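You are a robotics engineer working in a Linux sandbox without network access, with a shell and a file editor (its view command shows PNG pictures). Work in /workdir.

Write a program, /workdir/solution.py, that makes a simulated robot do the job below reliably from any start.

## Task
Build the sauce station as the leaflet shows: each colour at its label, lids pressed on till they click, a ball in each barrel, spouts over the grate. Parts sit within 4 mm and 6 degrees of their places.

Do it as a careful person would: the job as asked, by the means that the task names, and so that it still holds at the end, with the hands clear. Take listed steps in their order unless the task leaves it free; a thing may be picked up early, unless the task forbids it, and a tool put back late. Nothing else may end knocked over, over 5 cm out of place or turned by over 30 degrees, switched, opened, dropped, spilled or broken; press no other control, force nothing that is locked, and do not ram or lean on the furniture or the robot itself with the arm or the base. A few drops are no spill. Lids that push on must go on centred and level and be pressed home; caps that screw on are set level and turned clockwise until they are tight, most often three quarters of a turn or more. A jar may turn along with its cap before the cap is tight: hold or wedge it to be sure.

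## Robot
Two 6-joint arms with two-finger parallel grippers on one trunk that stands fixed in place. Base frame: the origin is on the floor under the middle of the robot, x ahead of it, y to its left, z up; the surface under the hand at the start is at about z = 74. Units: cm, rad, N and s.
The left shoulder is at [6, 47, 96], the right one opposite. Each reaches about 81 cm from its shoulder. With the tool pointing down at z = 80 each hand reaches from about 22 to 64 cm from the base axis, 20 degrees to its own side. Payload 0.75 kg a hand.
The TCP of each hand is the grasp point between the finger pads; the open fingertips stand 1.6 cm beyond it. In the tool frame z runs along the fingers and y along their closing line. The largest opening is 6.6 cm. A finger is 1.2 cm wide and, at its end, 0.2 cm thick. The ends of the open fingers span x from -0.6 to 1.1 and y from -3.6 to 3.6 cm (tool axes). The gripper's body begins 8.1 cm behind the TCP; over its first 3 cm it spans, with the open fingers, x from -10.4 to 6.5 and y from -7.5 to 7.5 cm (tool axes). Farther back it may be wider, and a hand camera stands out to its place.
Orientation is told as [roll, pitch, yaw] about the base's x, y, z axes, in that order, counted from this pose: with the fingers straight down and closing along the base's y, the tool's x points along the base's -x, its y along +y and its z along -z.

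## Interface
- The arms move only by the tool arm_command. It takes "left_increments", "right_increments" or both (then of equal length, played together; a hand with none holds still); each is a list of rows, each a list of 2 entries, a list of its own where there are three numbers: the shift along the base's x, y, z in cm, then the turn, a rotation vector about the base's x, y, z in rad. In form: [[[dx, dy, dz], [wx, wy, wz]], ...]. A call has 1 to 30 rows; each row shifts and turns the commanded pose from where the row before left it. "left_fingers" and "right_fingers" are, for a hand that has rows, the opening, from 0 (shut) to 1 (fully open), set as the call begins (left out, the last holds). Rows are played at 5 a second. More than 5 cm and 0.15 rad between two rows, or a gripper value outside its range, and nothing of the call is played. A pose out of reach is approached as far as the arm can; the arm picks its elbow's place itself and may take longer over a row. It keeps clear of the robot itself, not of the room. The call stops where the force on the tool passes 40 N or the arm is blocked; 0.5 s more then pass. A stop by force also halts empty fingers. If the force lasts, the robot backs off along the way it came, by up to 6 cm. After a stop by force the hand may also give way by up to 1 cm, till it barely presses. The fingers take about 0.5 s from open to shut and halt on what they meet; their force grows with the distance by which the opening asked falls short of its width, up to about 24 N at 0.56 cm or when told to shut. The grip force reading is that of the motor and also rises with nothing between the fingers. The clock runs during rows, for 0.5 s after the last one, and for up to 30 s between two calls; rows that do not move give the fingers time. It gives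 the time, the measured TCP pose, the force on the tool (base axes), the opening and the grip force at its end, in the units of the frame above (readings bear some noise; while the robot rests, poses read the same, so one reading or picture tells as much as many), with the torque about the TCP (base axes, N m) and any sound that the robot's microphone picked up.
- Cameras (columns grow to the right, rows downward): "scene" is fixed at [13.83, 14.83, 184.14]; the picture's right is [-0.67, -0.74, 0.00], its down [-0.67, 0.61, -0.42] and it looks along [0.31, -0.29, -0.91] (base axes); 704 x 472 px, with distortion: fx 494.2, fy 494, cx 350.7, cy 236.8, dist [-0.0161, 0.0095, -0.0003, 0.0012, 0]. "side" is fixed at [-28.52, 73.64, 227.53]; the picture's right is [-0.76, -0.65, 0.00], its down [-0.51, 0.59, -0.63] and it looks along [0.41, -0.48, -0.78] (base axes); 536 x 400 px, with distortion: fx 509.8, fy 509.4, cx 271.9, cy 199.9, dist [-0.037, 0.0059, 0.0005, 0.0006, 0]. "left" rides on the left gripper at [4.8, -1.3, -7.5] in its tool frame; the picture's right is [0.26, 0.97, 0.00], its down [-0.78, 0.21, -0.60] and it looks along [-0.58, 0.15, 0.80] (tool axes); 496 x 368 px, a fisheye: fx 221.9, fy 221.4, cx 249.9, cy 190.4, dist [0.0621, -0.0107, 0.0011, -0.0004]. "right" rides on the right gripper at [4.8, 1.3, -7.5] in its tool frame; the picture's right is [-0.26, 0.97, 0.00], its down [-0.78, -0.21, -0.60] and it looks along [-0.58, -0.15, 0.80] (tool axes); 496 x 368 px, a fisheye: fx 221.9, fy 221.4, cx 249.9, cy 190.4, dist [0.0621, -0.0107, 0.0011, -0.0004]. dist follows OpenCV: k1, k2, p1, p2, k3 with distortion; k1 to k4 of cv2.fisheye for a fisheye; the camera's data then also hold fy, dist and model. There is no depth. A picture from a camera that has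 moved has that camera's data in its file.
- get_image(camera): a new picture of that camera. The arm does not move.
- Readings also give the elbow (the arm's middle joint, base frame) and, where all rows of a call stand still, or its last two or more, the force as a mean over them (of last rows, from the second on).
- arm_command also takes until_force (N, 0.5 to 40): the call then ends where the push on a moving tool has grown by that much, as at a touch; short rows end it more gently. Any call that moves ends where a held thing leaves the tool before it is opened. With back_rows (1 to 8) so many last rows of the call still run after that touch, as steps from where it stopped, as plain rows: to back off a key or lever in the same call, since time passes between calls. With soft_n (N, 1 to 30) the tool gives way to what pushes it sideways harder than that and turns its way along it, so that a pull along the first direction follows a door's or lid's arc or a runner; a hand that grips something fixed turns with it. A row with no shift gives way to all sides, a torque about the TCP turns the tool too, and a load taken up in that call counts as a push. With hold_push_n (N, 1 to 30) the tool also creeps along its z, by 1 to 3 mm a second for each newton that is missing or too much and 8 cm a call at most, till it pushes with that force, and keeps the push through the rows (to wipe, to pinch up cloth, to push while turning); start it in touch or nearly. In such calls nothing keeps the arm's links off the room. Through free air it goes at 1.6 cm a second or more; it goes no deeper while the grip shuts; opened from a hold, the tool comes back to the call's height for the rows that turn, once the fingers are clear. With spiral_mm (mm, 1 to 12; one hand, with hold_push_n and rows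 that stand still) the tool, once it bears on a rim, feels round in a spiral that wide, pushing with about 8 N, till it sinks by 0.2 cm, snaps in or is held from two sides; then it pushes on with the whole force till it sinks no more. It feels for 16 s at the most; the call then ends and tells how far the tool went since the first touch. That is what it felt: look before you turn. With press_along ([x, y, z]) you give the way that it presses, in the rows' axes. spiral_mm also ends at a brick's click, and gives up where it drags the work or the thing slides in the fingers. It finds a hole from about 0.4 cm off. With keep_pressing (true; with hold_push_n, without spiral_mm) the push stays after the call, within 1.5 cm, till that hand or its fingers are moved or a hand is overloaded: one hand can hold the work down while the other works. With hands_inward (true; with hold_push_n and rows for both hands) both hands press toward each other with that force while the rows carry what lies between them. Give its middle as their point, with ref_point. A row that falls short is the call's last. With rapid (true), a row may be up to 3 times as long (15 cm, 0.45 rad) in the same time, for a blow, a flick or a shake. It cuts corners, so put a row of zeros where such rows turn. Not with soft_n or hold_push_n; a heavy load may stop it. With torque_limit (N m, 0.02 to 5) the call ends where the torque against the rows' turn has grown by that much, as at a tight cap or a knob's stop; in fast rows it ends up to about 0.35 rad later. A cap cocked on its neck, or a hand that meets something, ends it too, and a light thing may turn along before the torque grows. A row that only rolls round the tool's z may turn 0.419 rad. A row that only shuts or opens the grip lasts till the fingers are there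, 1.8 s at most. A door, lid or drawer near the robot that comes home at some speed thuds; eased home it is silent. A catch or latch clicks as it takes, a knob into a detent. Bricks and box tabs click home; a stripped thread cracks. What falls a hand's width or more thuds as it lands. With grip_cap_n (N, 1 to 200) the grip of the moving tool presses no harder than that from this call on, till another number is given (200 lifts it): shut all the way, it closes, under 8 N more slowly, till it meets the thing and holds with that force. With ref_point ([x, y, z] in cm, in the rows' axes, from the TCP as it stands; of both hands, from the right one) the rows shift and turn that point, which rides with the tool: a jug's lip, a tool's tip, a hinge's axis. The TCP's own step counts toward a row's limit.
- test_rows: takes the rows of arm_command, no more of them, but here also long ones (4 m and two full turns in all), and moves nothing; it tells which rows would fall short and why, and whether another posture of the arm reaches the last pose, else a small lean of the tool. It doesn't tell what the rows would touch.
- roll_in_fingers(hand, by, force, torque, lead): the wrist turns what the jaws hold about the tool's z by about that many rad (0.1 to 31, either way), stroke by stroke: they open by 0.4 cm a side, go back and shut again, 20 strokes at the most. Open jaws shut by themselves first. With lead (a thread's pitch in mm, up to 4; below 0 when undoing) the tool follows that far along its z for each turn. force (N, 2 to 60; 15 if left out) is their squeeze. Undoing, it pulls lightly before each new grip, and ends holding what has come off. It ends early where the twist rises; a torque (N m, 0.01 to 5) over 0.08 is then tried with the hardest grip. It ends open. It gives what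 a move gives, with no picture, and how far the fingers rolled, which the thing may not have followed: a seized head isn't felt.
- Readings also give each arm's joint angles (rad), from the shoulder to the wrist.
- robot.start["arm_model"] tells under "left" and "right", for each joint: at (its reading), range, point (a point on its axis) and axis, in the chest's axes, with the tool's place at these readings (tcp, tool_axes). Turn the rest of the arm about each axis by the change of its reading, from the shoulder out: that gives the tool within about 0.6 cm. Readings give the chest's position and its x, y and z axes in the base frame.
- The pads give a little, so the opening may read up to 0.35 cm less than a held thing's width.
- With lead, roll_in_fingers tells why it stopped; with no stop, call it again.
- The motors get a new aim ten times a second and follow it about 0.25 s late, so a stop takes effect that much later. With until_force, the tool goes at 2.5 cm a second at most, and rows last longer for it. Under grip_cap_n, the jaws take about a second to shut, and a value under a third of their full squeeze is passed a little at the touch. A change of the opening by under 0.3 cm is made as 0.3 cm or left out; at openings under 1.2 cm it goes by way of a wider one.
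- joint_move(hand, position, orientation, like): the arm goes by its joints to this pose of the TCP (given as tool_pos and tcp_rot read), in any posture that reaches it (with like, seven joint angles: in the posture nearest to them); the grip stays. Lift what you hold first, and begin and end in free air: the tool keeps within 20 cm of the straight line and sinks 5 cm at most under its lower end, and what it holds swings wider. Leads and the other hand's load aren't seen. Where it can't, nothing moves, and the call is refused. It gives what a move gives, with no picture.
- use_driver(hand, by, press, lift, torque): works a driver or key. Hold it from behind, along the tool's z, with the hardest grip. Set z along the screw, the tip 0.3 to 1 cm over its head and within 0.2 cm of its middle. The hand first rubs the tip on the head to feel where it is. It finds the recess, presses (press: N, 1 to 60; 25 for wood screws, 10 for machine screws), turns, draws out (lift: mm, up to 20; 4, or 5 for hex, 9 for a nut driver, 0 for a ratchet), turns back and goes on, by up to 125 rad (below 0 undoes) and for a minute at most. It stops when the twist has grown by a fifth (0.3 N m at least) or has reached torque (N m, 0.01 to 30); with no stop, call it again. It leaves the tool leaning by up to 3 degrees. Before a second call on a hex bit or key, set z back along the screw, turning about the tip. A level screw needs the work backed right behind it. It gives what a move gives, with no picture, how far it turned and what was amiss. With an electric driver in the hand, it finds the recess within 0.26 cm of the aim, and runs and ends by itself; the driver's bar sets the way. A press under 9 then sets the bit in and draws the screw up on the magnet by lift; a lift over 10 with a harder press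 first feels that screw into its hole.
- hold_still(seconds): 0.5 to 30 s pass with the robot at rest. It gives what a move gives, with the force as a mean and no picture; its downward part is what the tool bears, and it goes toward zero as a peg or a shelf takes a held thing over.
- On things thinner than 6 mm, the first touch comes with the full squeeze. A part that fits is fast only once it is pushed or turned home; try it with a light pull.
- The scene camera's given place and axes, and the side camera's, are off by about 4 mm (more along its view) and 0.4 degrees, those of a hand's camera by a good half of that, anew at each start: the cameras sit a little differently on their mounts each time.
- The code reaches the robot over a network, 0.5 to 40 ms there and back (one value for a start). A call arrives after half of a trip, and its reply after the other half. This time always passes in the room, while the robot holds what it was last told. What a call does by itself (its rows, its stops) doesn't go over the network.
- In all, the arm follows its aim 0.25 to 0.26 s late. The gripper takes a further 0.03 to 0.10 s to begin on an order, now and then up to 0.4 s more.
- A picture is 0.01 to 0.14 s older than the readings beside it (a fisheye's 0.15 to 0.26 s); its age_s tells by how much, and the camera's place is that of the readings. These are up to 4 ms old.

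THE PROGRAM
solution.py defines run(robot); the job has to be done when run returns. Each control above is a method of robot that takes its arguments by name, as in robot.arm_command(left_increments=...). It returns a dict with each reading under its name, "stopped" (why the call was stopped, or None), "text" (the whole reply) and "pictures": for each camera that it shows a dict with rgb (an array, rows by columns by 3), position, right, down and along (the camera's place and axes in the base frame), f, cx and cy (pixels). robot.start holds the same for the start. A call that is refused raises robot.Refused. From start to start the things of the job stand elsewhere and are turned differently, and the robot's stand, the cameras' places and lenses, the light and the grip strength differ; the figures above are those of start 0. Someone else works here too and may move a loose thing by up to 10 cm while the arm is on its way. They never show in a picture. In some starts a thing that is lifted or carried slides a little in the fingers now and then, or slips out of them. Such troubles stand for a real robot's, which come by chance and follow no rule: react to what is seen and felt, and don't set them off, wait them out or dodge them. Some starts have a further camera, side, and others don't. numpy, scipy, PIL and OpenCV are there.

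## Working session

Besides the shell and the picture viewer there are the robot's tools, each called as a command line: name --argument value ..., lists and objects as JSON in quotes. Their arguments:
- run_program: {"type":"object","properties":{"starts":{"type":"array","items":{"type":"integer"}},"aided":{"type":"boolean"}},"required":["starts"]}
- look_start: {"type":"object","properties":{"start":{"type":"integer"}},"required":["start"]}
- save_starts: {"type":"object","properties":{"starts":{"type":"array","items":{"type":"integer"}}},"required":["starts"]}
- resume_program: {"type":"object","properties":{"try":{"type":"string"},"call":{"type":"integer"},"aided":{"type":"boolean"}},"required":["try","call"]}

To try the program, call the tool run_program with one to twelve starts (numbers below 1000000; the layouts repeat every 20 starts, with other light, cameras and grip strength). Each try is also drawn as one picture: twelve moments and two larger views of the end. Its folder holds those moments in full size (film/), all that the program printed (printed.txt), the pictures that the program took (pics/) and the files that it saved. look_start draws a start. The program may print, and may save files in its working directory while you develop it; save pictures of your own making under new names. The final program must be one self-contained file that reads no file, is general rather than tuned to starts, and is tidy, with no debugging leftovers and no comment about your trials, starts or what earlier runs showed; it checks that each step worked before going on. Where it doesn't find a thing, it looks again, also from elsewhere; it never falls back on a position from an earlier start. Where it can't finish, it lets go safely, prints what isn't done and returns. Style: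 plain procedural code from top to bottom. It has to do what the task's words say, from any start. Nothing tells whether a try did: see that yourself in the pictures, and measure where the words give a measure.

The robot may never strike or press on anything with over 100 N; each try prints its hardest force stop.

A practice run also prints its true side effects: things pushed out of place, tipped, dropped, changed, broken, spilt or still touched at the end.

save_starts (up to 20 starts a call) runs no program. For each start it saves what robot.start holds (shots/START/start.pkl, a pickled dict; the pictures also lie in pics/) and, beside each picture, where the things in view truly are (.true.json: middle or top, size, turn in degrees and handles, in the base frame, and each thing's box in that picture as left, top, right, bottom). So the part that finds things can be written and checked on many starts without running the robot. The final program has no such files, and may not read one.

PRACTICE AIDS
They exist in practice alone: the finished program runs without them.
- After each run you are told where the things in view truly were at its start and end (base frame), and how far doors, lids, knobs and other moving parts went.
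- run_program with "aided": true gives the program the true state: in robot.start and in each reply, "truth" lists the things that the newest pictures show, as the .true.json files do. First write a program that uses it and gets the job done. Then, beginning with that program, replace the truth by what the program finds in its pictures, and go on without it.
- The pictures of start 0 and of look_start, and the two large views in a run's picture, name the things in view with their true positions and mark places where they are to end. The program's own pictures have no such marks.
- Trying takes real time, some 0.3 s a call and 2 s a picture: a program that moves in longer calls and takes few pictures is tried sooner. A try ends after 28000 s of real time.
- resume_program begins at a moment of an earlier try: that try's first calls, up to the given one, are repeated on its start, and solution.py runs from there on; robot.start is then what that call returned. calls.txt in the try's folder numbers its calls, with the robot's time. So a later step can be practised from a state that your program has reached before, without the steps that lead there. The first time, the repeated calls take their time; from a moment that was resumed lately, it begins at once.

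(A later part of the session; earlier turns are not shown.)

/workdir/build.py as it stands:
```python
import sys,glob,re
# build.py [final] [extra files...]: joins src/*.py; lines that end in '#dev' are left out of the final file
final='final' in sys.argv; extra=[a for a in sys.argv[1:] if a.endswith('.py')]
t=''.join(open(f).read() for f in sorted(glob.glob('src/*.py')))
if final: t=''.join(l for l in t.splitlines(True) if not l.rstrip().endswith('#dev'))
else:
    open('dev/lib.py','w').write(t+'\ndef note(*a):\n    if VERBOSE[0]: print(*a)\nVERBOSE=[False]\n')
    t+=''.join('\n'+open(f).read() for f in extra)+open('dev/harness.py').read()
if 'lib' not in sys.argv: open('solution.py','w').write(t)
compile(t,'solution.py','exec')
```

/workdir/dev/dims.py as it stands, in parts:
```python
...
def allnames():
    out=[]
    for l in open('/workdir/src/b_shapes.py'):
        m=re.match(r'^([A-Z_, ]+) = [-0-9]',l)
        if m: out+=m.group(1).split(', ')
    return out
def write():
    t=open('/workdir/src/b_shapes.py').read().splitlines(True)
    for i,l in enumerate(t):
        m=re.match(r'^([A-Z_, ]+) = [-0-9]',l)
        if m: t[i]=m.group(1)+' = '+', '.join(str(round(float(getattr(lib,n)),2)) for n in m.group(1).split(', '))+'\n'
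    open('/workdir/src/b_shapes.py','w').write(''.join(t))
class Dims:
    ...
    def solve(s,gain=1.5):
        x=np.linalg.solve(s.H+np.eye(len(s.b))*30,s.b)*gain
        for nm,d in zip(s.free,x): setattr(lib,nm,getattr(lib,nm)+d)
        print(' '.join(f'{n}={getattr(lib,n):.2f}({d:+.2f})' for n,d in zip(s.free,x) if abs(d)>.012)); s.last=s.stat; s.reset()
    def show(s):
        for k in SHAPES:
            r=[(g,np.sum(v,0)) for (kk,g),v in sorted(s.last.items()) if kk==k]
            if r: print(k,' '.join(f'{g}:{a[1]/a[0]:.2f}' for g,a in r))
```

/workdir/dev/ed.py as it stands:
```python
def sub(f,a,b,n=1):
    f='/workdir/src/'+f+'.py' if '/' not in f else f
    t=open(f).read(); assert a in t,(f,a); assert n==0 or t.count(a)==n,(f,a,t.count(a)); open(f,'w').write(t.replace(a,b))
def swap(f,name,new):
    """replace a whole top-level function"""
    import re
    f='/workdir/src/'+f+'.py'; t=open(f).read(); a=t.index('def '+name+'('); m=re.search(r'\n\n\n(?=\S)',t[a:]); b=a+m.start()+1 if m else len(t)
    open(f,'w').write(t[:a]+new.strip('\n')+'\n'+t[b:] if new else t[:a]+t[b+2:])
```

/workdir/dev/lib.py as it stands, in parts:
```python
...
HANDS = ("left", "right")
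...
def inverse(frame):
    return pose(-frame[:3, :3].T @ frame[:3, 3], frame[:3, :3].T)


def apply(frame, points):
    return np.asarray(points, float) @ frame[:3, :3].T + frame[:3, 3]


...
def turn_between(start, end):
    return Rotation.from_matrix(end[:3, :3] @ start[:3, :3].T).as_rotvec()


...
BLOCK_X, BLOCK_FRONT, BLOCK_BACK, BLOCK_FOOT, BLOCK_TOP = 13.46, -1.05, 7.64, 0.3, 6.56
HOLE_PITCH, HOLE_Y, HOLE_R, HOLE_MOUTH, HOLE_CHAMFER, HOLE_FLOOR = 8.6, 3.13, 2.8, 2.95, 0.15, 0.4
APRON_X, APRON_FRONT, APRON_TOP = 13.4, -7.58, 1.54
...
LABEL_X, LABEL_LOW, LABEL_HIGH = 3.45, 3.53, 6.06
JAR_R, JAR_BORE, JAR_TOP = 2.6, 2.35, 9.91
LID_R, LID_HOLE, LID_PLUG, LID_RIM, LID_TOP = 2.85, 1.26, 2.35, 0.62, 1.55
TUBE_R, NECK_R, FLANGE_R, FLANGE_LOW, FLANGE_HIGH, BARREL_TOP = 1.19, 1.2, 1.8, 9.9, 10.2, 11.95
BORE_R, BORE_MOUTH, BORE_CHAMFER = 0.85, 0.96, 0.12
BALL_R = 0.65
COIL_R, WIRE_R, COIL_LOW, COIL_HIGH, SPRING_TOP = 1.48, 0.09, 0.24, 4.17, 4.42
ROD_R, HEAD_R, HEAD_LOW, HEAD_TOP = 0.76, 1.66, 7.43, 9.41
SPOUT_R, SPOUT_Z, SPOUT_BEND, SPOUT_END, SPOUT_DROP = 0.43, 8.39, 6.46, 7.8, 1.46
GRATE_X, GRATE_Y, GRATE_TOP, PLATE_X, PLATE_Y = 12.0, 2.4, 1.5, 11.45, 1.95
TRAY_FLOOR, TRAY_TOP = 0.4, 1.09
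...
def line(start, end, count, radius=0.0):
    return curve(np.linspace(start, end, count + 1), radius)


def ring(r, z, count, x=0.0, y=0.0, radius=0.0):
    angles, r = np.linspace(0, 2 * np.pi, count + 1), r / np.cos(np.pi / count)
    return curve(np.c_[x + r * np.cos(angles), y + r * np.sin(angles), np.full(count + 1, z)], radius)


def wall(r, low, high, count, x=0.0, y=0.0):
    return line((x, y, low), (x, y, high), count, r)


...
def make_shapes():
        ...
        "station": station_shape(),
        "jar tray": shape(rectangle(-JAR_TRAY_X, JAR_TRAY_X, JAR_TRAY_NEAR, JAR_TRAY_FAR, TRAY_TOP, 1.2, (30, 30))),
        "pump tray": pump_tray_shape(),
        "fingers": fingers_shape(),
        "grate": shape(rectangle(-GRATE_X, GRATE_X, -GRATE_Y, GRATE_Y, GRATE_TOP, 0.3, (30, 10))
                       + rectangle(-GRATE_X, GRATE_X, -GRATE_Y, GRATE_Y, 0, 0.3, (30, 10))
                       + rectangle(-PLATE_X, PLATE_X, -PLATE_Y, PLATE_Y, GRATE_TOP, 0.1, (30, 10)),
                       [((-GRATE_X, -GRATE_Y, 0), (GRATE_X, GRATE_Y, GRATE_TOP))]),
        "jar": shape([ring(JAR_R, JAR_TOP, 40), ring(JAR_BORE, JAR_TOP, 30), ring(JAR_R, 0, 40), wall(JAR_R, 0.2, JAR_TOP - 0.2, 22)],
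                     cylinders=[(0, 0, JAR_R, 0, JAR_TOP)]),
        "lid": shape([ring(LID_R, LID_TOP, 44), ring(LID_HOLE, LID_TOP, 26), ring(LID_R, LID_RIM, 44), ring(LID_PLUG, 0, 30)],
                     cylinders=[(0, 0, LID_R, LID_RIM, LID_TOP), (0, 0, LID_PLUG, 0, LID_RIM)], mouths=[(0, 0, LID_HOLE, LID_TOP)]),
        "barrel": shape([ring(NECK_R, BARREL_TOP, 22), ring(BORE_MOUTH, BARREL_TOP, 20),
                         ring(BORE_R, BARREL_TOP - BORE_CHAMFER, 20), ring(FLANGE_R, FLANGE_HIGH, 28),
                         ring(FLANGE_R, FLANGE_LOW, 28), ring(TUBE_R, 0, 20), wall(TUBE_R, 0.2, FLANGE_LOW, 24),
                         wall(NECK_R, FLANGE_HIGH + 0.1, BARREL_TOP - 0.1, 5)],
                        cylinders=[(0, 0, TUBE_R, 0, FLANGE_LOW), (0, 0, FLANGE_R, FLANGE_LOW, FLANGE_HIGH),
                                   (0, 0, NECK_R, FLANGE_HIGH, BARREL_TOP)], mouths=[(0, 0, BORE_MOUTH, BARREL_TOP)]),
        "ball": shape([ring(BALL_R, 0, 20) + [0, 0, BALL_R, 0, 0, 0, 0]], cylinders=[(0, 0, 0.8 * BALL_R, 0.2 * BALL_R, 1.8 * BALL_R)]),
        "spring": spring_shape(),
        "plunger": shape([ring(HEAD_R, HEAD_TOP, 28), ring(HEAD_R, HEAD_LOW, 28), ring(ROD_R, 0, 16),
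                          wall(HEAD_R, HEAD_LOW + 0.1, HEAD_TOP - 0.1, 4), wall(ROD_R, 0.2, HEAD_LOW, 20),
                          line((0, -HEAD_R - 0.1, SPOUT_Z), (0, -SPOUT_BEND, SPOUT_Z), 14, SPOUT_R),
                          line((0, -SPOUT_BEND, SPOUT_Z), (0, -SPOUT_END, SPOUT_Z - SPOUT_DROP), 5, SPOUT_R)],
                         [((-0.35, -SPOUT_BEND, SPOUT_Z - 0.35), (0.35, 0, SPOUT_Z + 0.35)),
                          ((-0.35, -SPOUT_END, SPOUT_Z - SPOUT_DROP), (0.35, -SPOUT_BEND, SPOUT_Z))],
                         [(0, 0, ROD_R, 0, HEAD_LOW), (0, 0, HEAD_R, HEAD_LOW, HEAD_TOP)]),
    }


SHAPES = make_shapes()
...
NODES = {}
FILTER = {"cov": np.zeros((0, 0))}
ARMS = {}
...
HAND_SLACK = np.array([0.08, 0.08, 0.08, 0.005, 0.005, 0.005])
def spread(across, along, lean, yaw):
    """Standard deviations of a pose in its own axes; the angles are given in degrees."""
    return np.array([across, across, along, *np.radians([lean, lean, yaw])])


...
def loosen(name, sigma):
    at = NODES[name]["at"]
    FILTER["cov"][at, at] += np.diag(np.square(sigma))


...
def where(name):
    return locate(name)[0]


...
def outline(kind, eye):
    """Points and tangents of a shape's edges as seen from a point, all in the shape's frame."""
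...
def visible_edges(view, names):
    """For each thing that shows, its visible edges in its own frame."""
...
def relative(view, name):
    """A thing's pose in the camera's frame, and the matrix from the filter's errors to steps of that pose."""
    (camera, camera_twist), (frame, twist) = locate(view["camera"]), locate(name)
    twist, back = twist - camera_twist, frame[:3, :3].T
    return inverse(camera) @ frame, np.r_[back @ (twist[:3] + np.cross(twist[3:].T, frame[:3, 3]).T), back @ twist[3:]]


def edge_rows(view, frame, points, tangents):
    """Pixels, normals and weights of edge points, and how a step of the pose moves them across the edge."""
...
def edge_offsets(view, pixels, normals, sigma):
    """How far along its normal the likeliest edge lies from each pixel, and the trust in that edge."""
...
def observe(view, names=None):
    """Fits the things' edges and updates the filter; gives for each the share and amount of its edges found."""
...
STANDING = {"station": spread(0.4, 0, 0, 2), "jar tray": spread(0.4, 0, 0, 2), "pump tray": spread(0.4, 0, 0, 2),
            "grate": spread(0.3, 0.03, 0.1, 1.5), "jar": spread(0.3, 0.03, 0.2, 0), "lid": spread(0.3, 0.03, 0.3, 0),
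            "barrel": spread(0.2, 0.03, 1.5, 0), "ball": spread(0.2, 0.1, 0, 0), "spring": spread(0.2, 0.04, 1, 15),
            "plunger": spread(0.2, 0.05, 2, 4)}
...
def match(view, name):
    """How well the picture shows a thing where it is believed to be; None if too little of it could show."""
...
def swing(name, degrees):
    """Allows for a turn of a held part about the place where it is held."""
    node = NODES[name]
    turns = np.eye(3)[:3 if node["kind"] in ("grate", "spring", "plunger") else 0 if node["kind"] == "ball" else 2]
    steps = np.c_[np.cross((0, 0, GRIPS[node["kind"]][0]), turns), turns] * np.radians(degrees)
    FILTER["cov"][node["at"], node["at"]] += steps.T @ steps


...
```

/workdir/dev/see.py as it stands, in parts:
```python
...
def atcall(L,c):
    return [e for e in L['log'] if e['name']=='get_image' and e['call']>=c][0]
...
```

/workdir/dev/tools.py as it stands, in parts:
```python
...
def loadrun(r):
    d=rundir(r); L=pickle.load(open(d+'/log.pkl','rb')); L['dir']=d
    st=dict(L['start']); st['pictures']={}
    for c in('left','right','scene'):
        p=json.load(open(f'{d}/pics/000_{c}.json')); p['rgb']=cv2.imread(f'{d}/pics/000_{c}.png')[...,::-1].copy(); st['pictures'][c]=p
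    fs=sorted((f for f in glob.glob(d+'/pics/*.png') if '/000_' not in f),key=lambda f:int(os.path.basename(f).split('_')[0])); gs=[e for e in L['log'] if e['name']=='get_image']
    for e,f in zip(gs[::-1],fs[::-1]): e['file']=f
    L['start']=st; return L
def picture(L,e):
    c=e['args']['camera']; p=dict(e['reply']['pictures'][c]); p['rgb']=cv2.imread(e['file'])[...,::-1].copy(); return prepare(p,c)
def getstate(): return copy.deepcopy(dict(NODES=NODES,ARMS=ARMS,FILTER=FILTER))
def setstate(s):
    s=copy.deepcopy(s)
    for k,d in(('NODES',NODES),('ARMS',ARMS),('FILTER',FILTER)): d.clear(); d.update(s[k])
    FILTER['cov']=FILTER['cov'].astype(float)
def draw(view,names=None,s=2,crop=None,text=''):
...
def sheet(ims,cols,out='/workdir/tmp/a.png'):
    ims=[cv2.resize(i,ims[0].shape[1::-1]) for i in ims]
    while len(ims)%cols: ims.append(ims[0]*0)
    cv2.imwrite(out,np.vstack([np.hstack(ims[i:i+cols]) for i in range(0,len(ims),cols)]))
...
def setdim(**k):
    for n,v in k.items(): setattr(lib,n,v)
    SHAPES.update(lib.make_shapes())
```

View /workdir/tmp/a.png

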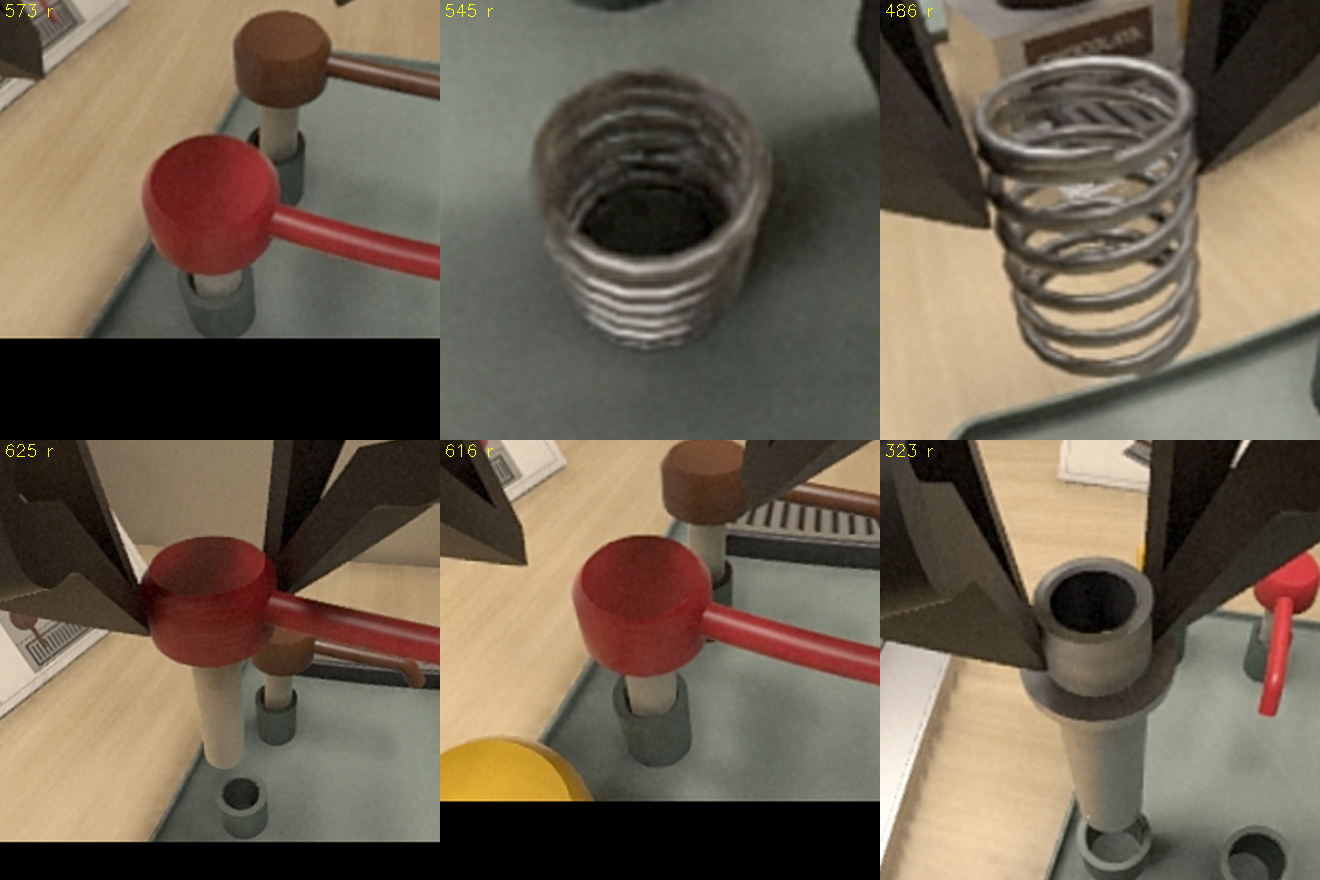

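```bash
cd /workdir && ./py - <<'E'
from ed import *
sub('b_shapes','2.8, 2.95, 0.15, 0.4','2.8, 2.95, 0.15, 1.2')
sub('b_shapes','JAR_R, JAR_BORE, JAR_TOP = 2.6, 2.35, 9.91','JAR_R, JAR_BORE, JAR_TOP, JAR_FOOT_R, JAR_RIM_R = 2.7, 2.4, 10.0, 2.6, 2.65')
sub('b_shapes','ring(JAR_R, JAR_TOP, 40), ring(JAR_BORE, JAR_TOP, 30), ring(JAR_R, 0, 40), wall(JAR_R, 0.2, JAR_TOP - 0.2, 22)],','ring(JAR_RIM_R, JAR_TOP, 40), ring(JAR_BORE, JAR_TOP, 30), ring(JAR_FOOT_R, 0, 40), wall(JAR_R, 0.3, JAR_TOP - 0.2, 22)],')
sub('b_shapes','cylinders=[(0, 0, JAR_R, 0, JAR_TOP)])','cylinders=[(0, 0, JAR_R, 0.2, JAR_TOP), (0, 0, JAR_FOOT_R, 0, 0.2)])')
sub('b_shapes','BALL_R = 0.65','BALL_R, TUBE_TIP_R, ROD_TIP_R = 0.72, 1.0, 0.62')
sub('b_shapes','ring(TUBE_R, 0, 20), wall(TUBE_R, 0.2, FLANGE_LOW, 24)','ring(TUBE_TIP_R, 0, 20), wall(TUBE_R, 0.4, FLANGE_LOW, 24)')
sub('b_shapes','cylinders=[(0, 0, TUBE_R, 0, FLANGE_LOW),','cylinders=[(0, 0, TUBE_TIP_R, 0, 0.3), (0, 0, TUBE_R, 0.3, FLANGE_LOW),')
sub('b_shapes','1.48, 0.09, 0.24, 4.17, 4.42','1.53, 0.12, 0.3, 4.15, 4.5')
sub('b_shapes','ROD_R, HEAD_R, HEAD_LOW, HEAD_TOP = 0.76, 1.66, 7.43, 9.41','ROD_R, HEAD_R, HEAD_LOW, HEAD_TOP, CROWN_R, CROWN_LOW = 0.78, 1.78, 7.5, 9.5, 1.52, 9.2')
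sub('b_shapes','''ring(HEAD_R, HEAD_TOP, 28), ring(HEAD_R, HEAD_LOW, 28), ring(ROD_R, 0, 16),
                          wall(HEAD_R, HEAD_LOW + 0.1, HEAD_TOP - 0.1, 4), wall(ROD_R, 0.2, HEAD_LOW, 20),''','''ring(CROWN_R, HEAD_TOP, 28), ring(HEAD_R, CROWN_LOW, 28), ring(HEAD_R, HEAD_LOW, 28), ring(ROD_TIP_R, 0, 16),
                          wall(HEAD_R, HEAD_LOW + 0.1, CROWN_LOW - 0.1, 4), wall(ROD_R, 0.5, HEAD_LOW, 20),''')
sub('b_shapes','[(0, 0, ROD_R, 0, HEAD_LOW), (0, 0, HEAD_R, HEAD_LOW, HEAD_TOP)]','''[(0, 0, ROD_TIP_R, 0, 0.4), (0, 0, ROD_R, 0.4, HEAD_LOW), (0, 0, HEAD_R, HEAD_LOW, CROWN_LOW),
                          (0, 0, CROWN_R, CROWN_LOW, HEAD_TOP)]''')
sub('b_shapes','12.0, 2.4, 1.5, 11.45, 1.95','12.0, 2.52, 1.5, 11.45, 1.95')
E
python build.py lib
cat > dev/ba2.py <<'E'
from dims import *
def step_between(a,b):
    x=np.zeros(len(b['FILTER']['cov']))
    for n,nd in b['NODES'].items():
        p,q=a['NODES'][n]['pose'],nd['pose']
        if p.ndim==1: x[nd['at']]=q-p
        else: d=inverse(p)@q; x[nd['at']]=np.r_[d[:3,3],turn_between(np.eye(4),d)]
    return x
def add(s,v,names,prior,sg=1.0):
    N=len(FILTER['cov']); n=len(s.free); H=np.zeros((N+n,N+n)); b=np.zeros(N+n)
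    for nm,(P,T,G) in visible_edges(v,names).items():
        k=NODES[nm]['kind']; fr,link=relative(v,nm); eye=inverse(fr)[:3,3]; px,nr,w,rows=edge_rows(v,fr,P,T); o,wo=edge_offsets(v,px,nr,sg)
        A=outline(k,eye)[0]; idx=((A[None]-P[:,None])**2).sum(2).argmin(1); J=np.zeros((len(P),n)); base=SHAPES[k]
        for j,S in s.var.get(k,[]):
            SHAPES[k]=S; J[:,j]=((outline(k,eye)[0]-A)[idx]*rows[:,:3]).sum(1)*1e3
        SHAPES[k]=base; J=np.c_[rows@link,J]; sc=np.linalg.norm(rows[:,:3],axis=1); J[:,N:]*=(sc>s.near)[:,None]; w=w*np.where(sc>s.near,1,.1); W=w*wo/(1+(o/(1.5*sg))**2)**2/(.25+sg*sg)/4; H+=J.T@(W[:,None]*J); b+=J.T@(W*o)
        for g in np.unique(G): m=G==g; s.stat.setdefault((k,g),[]).append((w[m].sum()+1e-9,(w*(wo>.1)*(abs(o)<1.1))[m].sum()))
    C=prior['FILTER']['cov']; M=np.linalg.inv(np.eye(N)+C@H[:N,:N]); K=M@C; tot=step_between(prior,getstate())
    s.H+=H[N:,N:]-H[N:,:N]@K@H[:N,N:]; s.b+=b[N:]-H[N:,:N]@(K@b[:N]-M@tot)
def free_part(n,f=1.):
    k=NODES[n]['kind']; p=NODES[n]['parent']
    if p in HANDS:
        R=NODES[n]['pose'][:3,:3].T; st=np.c_[(R@np.diag([.25,.02,.25])).T*f,np.zeros((3,3))]; FILTER['cov'][NODES[n]['at'],NODES[n]['at']]+=st.T@st; swing(n,1.5*f)
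    else: loosen(n,STANDING[k]*f)
E
cat > tmp/t7.py <<'E'
from ba2 import *
import re
data=[]
for r in (38,58):
    L=loadrun(r)
    for l in open(L['dir']+'/notes.txt'):
        m=re.match(r'\[(\d+)\] (before|lifted) (\w+( \d)?) ([\d.]+)',l)
        if m and (float(m[5])>.4 or 'ball' in m[3] or 'plunger' in m[3]) and not(r==58 and int(m[1])>573) and not (int(m[1]),r) in((551,58),(365,38),(375,58)):
            e=[e for e in L['log'] if e['call']==int(m[1])][0]; data.append((r,e,picture(L,e),m[3]))
print(len(data))
D=Dims('JAR_R JAR_BORE JAR_TOP JAR_FOOT_R JAR_RIM_R LID_R LID_HOLE LID_PLUG LID_RIM LID_TOP TUBE_R NECK_R FLANGE_R FLANGE_LOW FLANGE_HIGH BARREL_TOP BORE_R BORE_MOUTH BALL_R TUBE_TIP_R ROD_TIP_R COIL_R WIRE_R COIL_LOW COIL_HIGH SPRING_TOP ROD_R HEAD_R HEAD_LOW HEAD_TOP CROWN_R CROWN_LOW SPOUT_R SPOUT_Z SPOUT_BEND SPOUT_END SPOUT_DROP GRATE_X GRATE_Y GRATE_TOP PLATE_X PLATE_Y'.split())
for it in range(4):
    sc={}
    for r,e,v,n in data:
        setstate(e['state']); free_part(n); h=v['camera'].split()[0]; loosen(h,HAND_SLACK)
        prior=getstate(); names=[n]+([] if NODES[n]['parent'] in HANDS else ['jar tray' if h=='left' else 'pump tray'])
        if len(names)>1: loosen(names[1],spread(.3,0,0,.5)); prior=getstate()
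        observe(v,names); m=match(v,n); sc.setdefault(NODES[n]['kind'],[]).append(m or 0)
        if (m or 0)>.3: add(D,v,names+([h] if ARMS[h]['width']>6.54 else []),prior)
    print({k:np.round(np.percentile(x,[0,25,50]),2).tolist() for k,x in sc.items()}); D.solve(1.3)
D.show(); print({n:round(getattr(lib,n),2) for n in D.free})
E
time ./py tmp/t7.py | sed 's/np.float64//g'
```

```text
98
{'grate': [0.43, 0.46, 0.49], 'jar': [0.57, 0.66, 0.68], 'lid': [0.61, 0.65, 0.69], 'barrel': [0.55, 0.61, 0.65], 'ball': [0.19, 0.5, 0.61], 'spring': [0.47, 0.53, 0.55], 'plunger': [0.51, 0.54, 0.56]}
JAR_R=2.75(+0.05) JAR_BORE=2.44(+0.04) JAR_TOP=9.89(-0.11) JAR_FOOT_R=2.72(+0.12) JAR_RIM_R=2.76(+0.11) LID_RIM=0.59(-0.03) FLANGE_LOW=9.83(-0.07) FLANGE_HIGH=10.18(-0.02) BARREL_TOP=11.98(+0.03) BORE_R=0.86(+0.01) BORE_MOUTH=0.93(-0.03) ROD_TIP_R=0.68(+0.06) COIL_HIGH=4.12(-0.03) SPRING_TOP=4.45(-0.05) HEAD_LOW=7.53(+0.03) HEAD_TOP=9.53(+0.03) SPOUT_R=0.39(-0.04) SPOUT_Z=8.42(+0.03) SPOUT_BEND=6.42(-0.04) GRATE_Y=2.48(-0.04) GRATE_TOP=1.53(+0.03)
{'grate': [0.52, 0.52, 0.54], 'jar': [0.58, 0.68, 0.71], 'lid': [0.6, 0.66, 0.69], 'barrel': [0.57, 0.63, 0.67], 'ball': [0.18, 0.5, 0.6], 'spring': [0.5, 0.54, 0.55], 'plunger': [0.51, 0.53, 0.54]}
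JAR_TOP=9.87(-0.02) JAR_FOOT_R=2.76(+0.04) FLANGE_LOW=9.81(-0.01) TUBE_TIP_R=1.04(+0.04) ROD_TIP_R=0.78(+0.10) COIL_LOW=0.27(-0.02) COIL_HIGH=4.07(-0.04) SPRING_TOP=4.40(-0.05) HEAD_LOW=7.57(+0.04) HEAD_TOP=9.55(+0.02) SPOUT_R=0.35(-0.04) SPOUT_BEND=6.40(-0.02) GRATE_X=11.98(-0.02) GRATE_Y=2.44(-0.03) PLATE_X=11.43(-0.02) PLATE_Y=1.94(-0.02)
{'grate': [0.55, 0.55, 0.56], 'jar': [0.58, 0.68, 0.71], 'lid': [0.6, 0.66, 0.69], 'barrel': [0.57, 0.63, 0.67], 'ball': [0.18, 0.5, 0.6], 'spring': [0.49, 0.53, 0.55], 'plunger': [0.5, 0.53, 0.54]}
JAR_TOP=9.85(-0.02) TUBE_TIP_R=1.07(+0.03) ROD_TIP_R=0.80(+0.02) COIL_LOW=0.26(-0.01) COIL_HIGH=4.06(-0.02) SPRING_TOP=4.35(-0.04) HEAD_LOW=7.60(+0.03) CROWN_LOW=9.18(-0.02) GRATE_Y=2.42(-0.03) GRATE_TOP=1.57(+0.04)
{'grate': [0.58, 0.58, 0.6], 'jar': [0.58, 0.68, 0.71], 'lid': [0.6, 0.65, 0.69], 'barrel': [0.57, 0.62, 0.67], 'ball': [0.18, 0.5, 0.6], 'spring': [0.5, 0.54, 0.56], 'plunger': [0.5, 0.52, 0.54]}
TUBE_TIP_R=1.09(+0.02) ROD_TIP_R=0.81(+0.02) SPRING_TOP=4.33(-0.02) HEAD_LOW=7.63(+0.03) CROWN_LOW=9.16(-0.02) SPOUT_R=0.31(-0.03) GRATE_Y=2.39(-0.03) GRATE_TOP=1.55(-0.02)
jar tray 0:1.00 1:0.97 2:1.00 3:1.00
pump tray 0:0.53 1:0.67 2:0.88 3:0.86 4:0.86 5:1.00 6:0.86 7:0.59 8:0.93 9:0.86 10:0.81 11:0.98 12:0.95 13:0.38 14:0.62 15:0.79 16:0.58 17:0.84 18:0.82 19:0.70 20:0.89 21:0.91
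fingers 0:0.98 1:0.95 2:0.96 3:0.99 4:0.99 5:0.98
grate 0:1.00 1:0.07 3:0.96 8:0.44 9:0.88 11:0.90
jar 0:0.88 1:0.97 2:0.97 3:0.86
lid 0:0.93 1:0.57 2:0.92 3:0.87
barrel 0:0.88 1:0.71 2:0.94 3:0.90 4:0.81 5:0.81 6:0.87 7:0.87
ball 0:0.85
spring 0:0.57 1:0.61 2:0.63 3:0.59 4:0.62 5:0.68 6:0.63
plunger 0:0.87 1:0.58 2:0.87 3:0.77 4:0.92 5:0.74 7:0.75
{'JAR_R': (2.75), 'JAR_BORE': (2.44), 'JAR_TOP': (9.86), 'JAR_FOOT_R': (2.77), 'JAR_RIM_R': (2.76), 'LID_R': (2.86), 'LID_HOLE': (1.25), 'LID_PLUG': (2.35), 'LID_RIM': (0.59), 'LID_TOP': (1.56), 'TUBE_R': (1.19), 'NECK_R': (1.19), 'FLANGE_R': (1.79), 'FLANGE_LOW': (9.81), 'FLANGE_HIGH': (10.18), 'BARREL_TOP': (11.97), 'BORE_R': (0.87), 'BORE_MOUTH': (0.91), 'BALL_R': (0.73), 'TUBE_TIP_R': (1.09), 'ROD_TIP_R': (0.81), 'COIL_R': (1.53), 'WIRE_R': (0.12), 'COIL_LOW': (0.26), 'COIL_HIGH': (4.05), 'SPRING_TOP': (4.33), 'ROD_R': (0.79), 'HEAD_R': (1.79), 'HEAD_LOW': (7.63), 'HEAD_TOP': (9.57), 'CROWN_R': (1.51), 'CROWN_LOW': (9.16), 'SPOUT_R': (0.31), 'SPOUT_Z': (8.39), 'SPOUT_BEND': (6.39), 'SPOUT_END': (7.79), 'SPOUT_DROP': (1.47), 'GRATE_X': (11.98), 'GRATE_Y': (2.39), 'GRATE_TOP': (1.55), 'PLATE_X': (11.43), 'PLATE_Y': (1.93)}
real	0m54.961s
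user	1m41.801s
sys	0m1.688s
```

```bash
cd /workdir && ./py - <<'E'
from ed import *
sub('b_shapes','JAR_R, JAR_BORE, JAR_TOP, JAR_FOOT_R, JAR_RIM_R = 2.7, 2.4, 10.0, 2.6, 2.65','JAR_R, JAR_BORE, JAR_TOP = 2.75, 2.44, 9.9')
sub('b_shapes','JAR_RIM_R, JAR_TOP, 40','JAR_R, JAR_TOP, 40'); sub('b_shapes','ring(JAR_FOOT_R, 0, 40), wall(JAR_R, 0.3','ring(JAR_R, 0, 40), wall(JAR_R, 0.2')
sub('b_shapes','[(0, 0, JAR_R, 0.2, JAR_TOP), (0, 0, JAR_FOOT_R, 0, 0.2)]','[(0, 0, JAR_R, 0, JAR_TOP)]')
sub('b_shapes','SPOUT_R, SPOUT_Z, SPOUT_BEND, SPOUT_END, SPOUT_DROP = 0.43, 8.39, 6.46, 7.8, 1.46','SPOUT_R, SPOUT_Z, SPOUT_BEND, BEND_Z, SPOUT_END, SPOUT_END_Z = 0.45, 8.5, 6.46, 8.3, 7.8, 6.93')
sub('b_shapes','(0, -SPOUT_BEND, SPOUT_Z), 14','(0, -SPOUT_BEND, BEND_Z), 14')
sub('b_shapes','line((0, -SPOUT_BEND, SPOUT_Z), (0, -SPOUT_END, SPOUT_Z - SPOUT_DROP)','line((0, -SPOUT_BEND, BEND_Z), (0, -SPOUT_END, SPOUT_END_Z)')
sub('b_shapes','''[((-0.35, -SPOUT_BEND, SPOUT_Z - 0.35), (0.35, 0, SPOUT_Z + 0.35)),
                          ((-0.35, -SPOUT_END, SPOUT_Z - SPOUT_DROP), (0.35, -SPOUT_BEND, SPOUT_Z))]''','''[((-0.3, -SPOUT_BEND, SPOUT_Z - 0.3), (0.3, 0, BEND_Z + 0.3)),
                          ((-0.2, -SPOUT_END, SPOUT_END_Z), (0.2, 0.3 - SPOUT_END, SPOUT_END_Z + 0.4))]''')
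from dims import *
E
python build.py lib; ./py - <<'E'
from dims import *
setdim(LID_R=2.86,LID_HOLE=1.25,LID_RIM=.6,LID_TOP=1.56,FLANGE_LOW=9.81,FLANGE_HIGH=10.19,BARREL_TOP=11.98,BORE_R=.86,BORE_MOUTH=.94,BALL_R=.74,TUBE_TIP_R=1.08,ROD_TIP_R=.75,COIL_LOW=.26,COIL_HIGH=4.1,SPRING_TOP=4.42,ROD_R=.79,HEAD_R=1.8,HEAD_LOW=7.58,HEAD_TOP=9.55,CROWN_R=1.51,GRATE_Y=2.45,HOLE_R=2.87,HOLE_MOUTH=3.0); write()
E
python build.py lib; cat > tmp/t8.py <<'E'
from ba2 import *
import see
data=[]
for r,c,n in [(58,573,'plunger 1'),(38,616,'plunger 1'),(38,618,'plunger 1'),(38,625,'plunger 1'),(38,616,'plunger 2'),(58,573,'plunger 2'),(58,13,'plunger 1'),(38,13,'plunger 1'),(58,15,'plunger 1'),(38,15,'plunger 1'),(58,247,'plunger 0'),(58,300,'plunger 2'),(58,346,'plunger 1')]:
    L=loadrun(r); e=see.atcall(L,c); data.append((r,e,picture(L,e),n))
D=Dims('ROD_TIP_R ROD_R HEAD_R HEAD_LOW HEAD_TOP CROWN_R CROWN_LOW SPOUT_R SPOUT_Z SPOUT_BEND SPOUT_END BEND_Z SPOUT_END_Z'.split()); D.near=7
for it in range(6):
    sc=[]; ims=[]
    for r,e,v,n in data:
        setstate(e['state']); free_part(n,1.5); h='right'; loosen(h,HAND_SLACK); loosen('pump tray',spread(.3,0,0,.5))
        prior=getstate(); names=[n]+([] if NODES[n]['parent'] in HANDS else ['pump tray'])
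        observe(v,names); m=match(v,n); sc.append(m or 0)
        if (m or 0)>.3: add(D,v,names+([h] if ARMS[h]['width']>6.54 else []),prior,1.5 if it<3 else 1)
        if it==5: ims.append(draw(v,[n],s=2.5,crop=(apply(where(n),(0,-3,6)),220)))
    print(np.array(sc)); D.solve(1.4)
D.show(); print({n:float(round(getattr(lib,n),2)) for n in D.free}); sheet([ims[i] for i in (0,1,3,4,10,12)],3)
E
./py tmp/t8.py
```

```text
[0.63 0.58 0.59 0.59 0.74 0.63 0.57 0.59 0.   0.   0.57 0.6  0.65]
ROD_TIP_R=0.79(+0.04) ROD_R=0.77(-0.02) HEAD_R=1.78(-0.02) HEAD_LOW=7.62(+0.04) HEAD_TOP=9.59(+0.04) SPOUT_R=0.43(-0.02) SPOUT_Z=8.55(+0.05) SPOUT_BEND=6.49(+0.03) SPOUT_END=7.69(-0.11) BEND_Z=8.26(-0.04) SPOUT_END_Z=6.82(-0.11)
[0.65 0.61 0.57 0.57 0.72 0.64 0.58 0.59 0.   0.   0.57 0.6  0.66]
ROD_TIP_R=0.82(+0.03) HEAD_LOW=7.64(+0.01) SPOUT_Z=8.57(+0.02) SPOUT_BEND=6.54(+0.05) SPOUT_END=7.64(-0.04) BEND_Z=8.24(-0.02) SPOUT_END_Z=6.78(-0.04)
[0.64 0.61 0.57 0.57 0.75 0.64 0.58 0.6  0.   0.   0.57 0.6  0.66]
ROD_TIP_R=0.90(+0.08) HEAD_LOW=7.65(+0.01) CROWN_LOW=9.18(-0.01) SPOUT_BEND=6.56(+0.02) SPOUT_END=7.63(-0.01)
[0.64 0.6  0.57 0.57 0.75 0.64 0.57 0.6  0.   0.   0.57 0.59 0.66]
ROD_TIP_R=0.98(+0.08) SPOUT_BEND=6.57(+0.01)
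[0.64 0.6  0.57 0.57 0.75 0.64 0.57 0.6  0.   0.   0.57 0.6  0.66]
ROD_TIP_R=1.06(+0.08) SPOUT_BEND=6.60(+0.03)
[0.64 0.61 0.57 0.57 0.75 0.64 0.58 0.6  0.   0.   0.57 0.6  0.66]
ROD_TIP_R=1.10(+0.04)
pump tray 0:1.00 1:0.62 2:1.00 3:0.65 4:0.81 5:1.00 6:0.83 7:0.57 8:1.00 9:1.00 10:0.77 11:1.00 12:0.87 13:0.41 14:0.70 15:0.84 16:0.55 17:0.67 18:0.65 19:0.63 20:0.72 21:1.00
fingers 0:1.00 1:1.00 2:1.00 3:1.00 4:1.00 5:0.96
plunger 0:0.91 1:0.57 2:0.94 3:0.76 4:0.85 5:0.75 6:0.86 7:0.79
{'ROD_TIP_R': 1.1, 'ROD_R': 0.76, 'HEAD_R': 1.78, 'HEAD_LOW': 7.66, 'HEAD_TOP': 9.61, 'CROWN_R': 1.5, 'CROWN_LOW': 9.19, 'SPOUT_R': 0.43, 'SPOUT_Z': 8.59, 'SPOUT_BEND': 6.61, 'SPOUT_END': 7.63, 'BEND_Z': 8.23, 'SPOUT_END_Z': 6.77}
```

View /workdir/tmp/a.png

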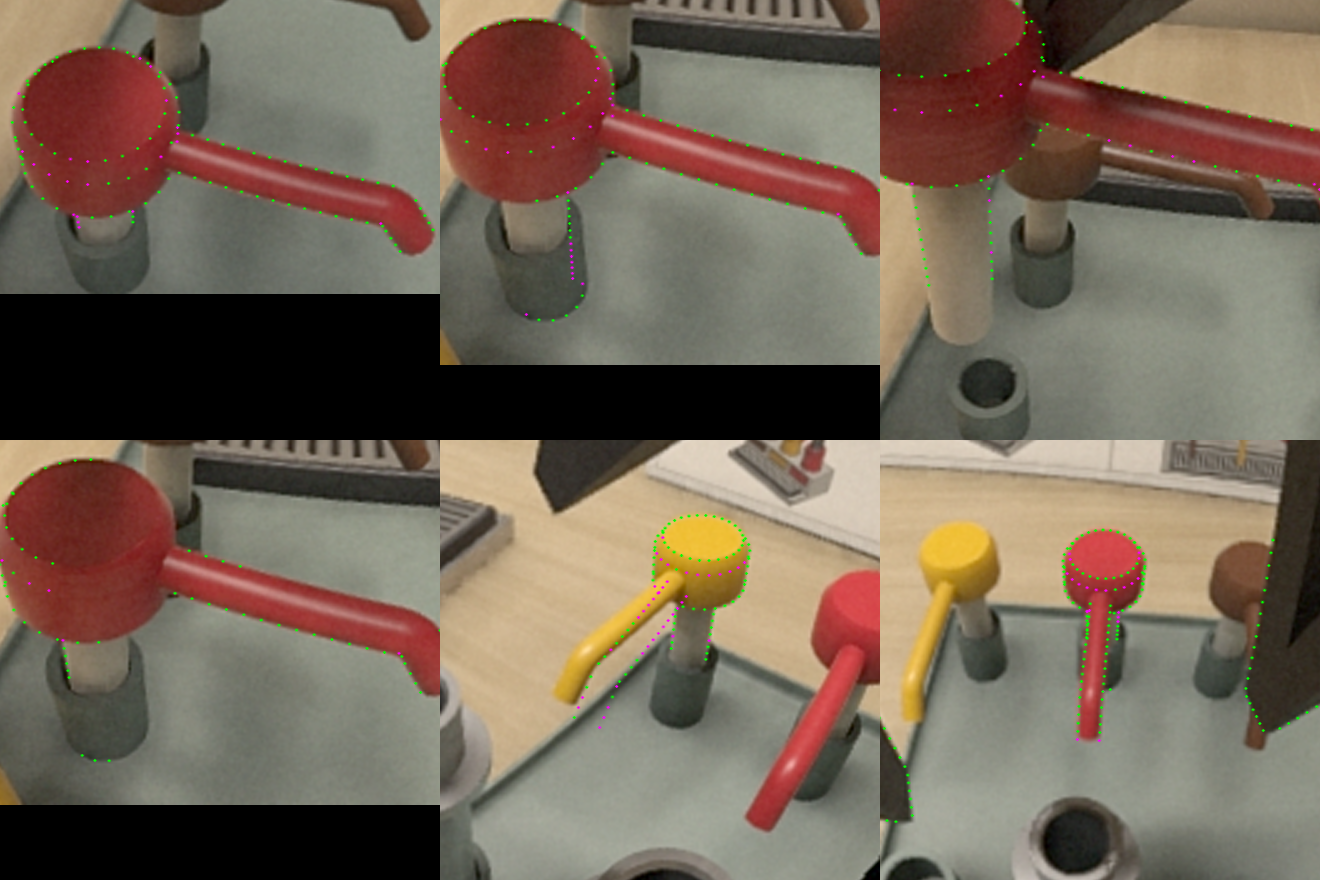

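```bash
cd /workdir && ./py - <<'E'
from dims import *
setdim(ROD_TIP_R=.68,ROD_R=.77,HEAD_R=1.79,HEAD_LOW=7.6,HEAD_TOP=9.57,CROWN_LOW=9.17,SPOUT_R=.43,SPOUT_Z=8.56,SPOUT_BEND=6.6,SPOUT_END=7.63,BEND_Z=8.2,SPOUT_END_Z=6.75); write()
E
tail -32 runs/006_start1/solution.py | cut -c1-200; head -c 2500 runs/006_start1/printed.txt; echo; tail -22 runs/005_start1/solution.py | cut -c1-200; head -c 1500 runs/005_start1/printed.txt
```

```text
    p0,Ra=S['cmd'][h]; p=np.array(p,float)
    w=Rot.from_matrix(R@Ra.T).as_rotvec(); d=p-p0
    n=int(max(1,np.ceil(np.linalg.norm(d)/step),np.ceil(np.linalg.norm(w)/rstep)))
    rows=[[list(d/n),list(w/n)]]*n+[[[0,0,0],[0,0,0]]]*still
    while rows:
        a={h+'_increments':rows[:30]}; rows=rows[30:]
        if f is not None: a[h+'_fingers']=f
        S['r']=S['robot'].arm_command(**a,**kw)
    S['cmd'][h]=(p,R)
    q,Q=pose(h)
    if 0: print(h,'t',S['r']['time'],'cmd',np.round(p,2),'err',np.round(q-p,2),'rot',np.round(np.degrees(Rot.from_matrix(Q@R.T).as_rotvec()),1),'F',S['r'][h+'_force'],'w',S['r'][h+'_gripper_width'],S[
    return S['r']
def snap(c,tag=''):
    r=S['robot'].get_image(camera=c)
    LOG.append((tag,c,r,{k:v for k,v in S['r'].items() if k!='pictures'}))
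    return r
def dump(): pickle.dump(LOG,open('log.pkl','wb'))
def E(roll=0,pitch=0,yaw=0): return rpyR(np.radians([roll,pitch,yaw]))
def run(robot):
    init(robot)
    def sync(h,p,R):
        S['r']=robot.joint_move(hand=h,position=list(map(float,p)),orientation=list(Rot.from_matrix(R@R0).as_euler('xyz')))
        S['cmd'][h]=(np.array(p,float),R)
    sync('left',[35,30,100],tool(-20,0)); sync('right',[38,-35,103],tool(0,0))
    go('left',[38,9,95],tool(-95,30))
    for az,f in((0,1),(45,1),(90,1),(90,0),(135,1),(180,1),(-45,1),(-90,1)):
        p=[38,-7,88]
        if az==-45: go('right',p,tool(90,0)); go('right',p,tool(0,0))
        r=go('right',p,tool(az,0),f=f,still=3); snap('left',f'{az}')
        if r['stopped']: print(r['stopped'])
    snap('scene')
    dump()

        for s in(1,-1):
            for k in range(8): step(np.eye(6)[j]*s*0.002,f'j{j}',still=1)
    for h,az in(('right',1),('left',-1)):
      for p,R in[([50,-3*az,96],tool(45*az,35)),([55,0,96],tool(45*az,45)),([42,-30*az,98],tool(20*az,30)),([36,-25*az,96],tool(30*az,0)),([55,-28*az,97],tool(20*az,35))]:
        go(h,p,R); q=ik(h,*S['cmd'][h],qread(S['r'],h))
        for s in(1,-1,1,-1): step(s*np.array([.04,.08,-.08,.05,.05,.05]),'band',still=1,step=2)
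      go(h,[35,-35*az,103],tool(0,0))
    pickle.dump(D,open('fr.pkl','wb'))
    go('left',[42,12,92],tool(-45,0)); go('right',[40,-14,92],tool(60,0))
    for f in(1,.75,.5,.25,0):
        for h in('left','right'): go(h,*S['cmd'][h],f=f,still=3); snap(h,f'open{f}')
    go('left',[38,10,95],tool(-70,35)); go('right',[46,-6,93],tool(20,30),f=1); snap('left','other'); go('right',[46,-6,93],tool(110,30)); snap('left','other')
    go('left',[35,30,100],tool(-20,0),f=1)
    h='right'; g=st+Rs@[0,-0.4,0]; az=stt['yaw']+180
    R=Rz(np.radians(az))@Rx(np.radians(-12))@R0
    go(h,[g[0],g[1],86],R,f=.55,still=2); snap(h); r=go(h,[g[0],g[1],79.5],R,step=1,still=2); print(pose(h)[0],r['stopped']); snap(h)
    r=go(h,*S['cmd'][h],f=0,still=4); print(r['right_gripper_width'],r['right_finger_force'],r['right_force'])
    r=go(h,[g[0],g[1],85],R,step=1,still=4); print(pose(h)[0],r['right_gripper_width'],r['right_force'],r['right_moment'],r['stopped']); r=snap('scene'); print([t for t in r['truth'] if 'station' in t
    R=Rz(-.9)@R
    r=go(h,[g[0]+6,g[1]-3,85],R,step=1,rstep=.05,still=4); print(pose(h)[0],r['right_gripper_width'],r['right_force'],r['right_moment'],r['stopped']); r=snap('scene'); print([t for t in r['truth'] if 
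    r=go(h,[g[0]+6,g[1]-3,80],R,step=1,still=2); go(h,*S['cmd'][h],f=.55,still=3); go(h,[g[0]+4,g[1]-5,92],R)
    dump()
[43.15 -4.76 79.12] None
2.19 33.0 [1.7, -2.1, 3.8]
[41.8  -5.77 79.52] 1.6 [0.9, 0.4, -21.7] [0.51, 0.6, -0.03] None
[{'name': 'sauce station', 'centre': [42.1, -5.6, 77.5], 'size': [27.0, 15.3, 6.6], 'yaw': -94.0, 'tilt': 1, 'foot_top_z': [74.0, 81.0]}]
[48.06 -8.11 80.92] 1.55 [3.9, 4.3, -18.3] [0.22, 0.42, 0.0] None
[{'name': 'sauce station', 'centre': [48.2, -8.4, 78.8], 'size': [27.0, 15.3, 6.6], 'yaw': -144.0, 'tilt': 6, 'foot_top_z': [74.7, 82.9]}]
```

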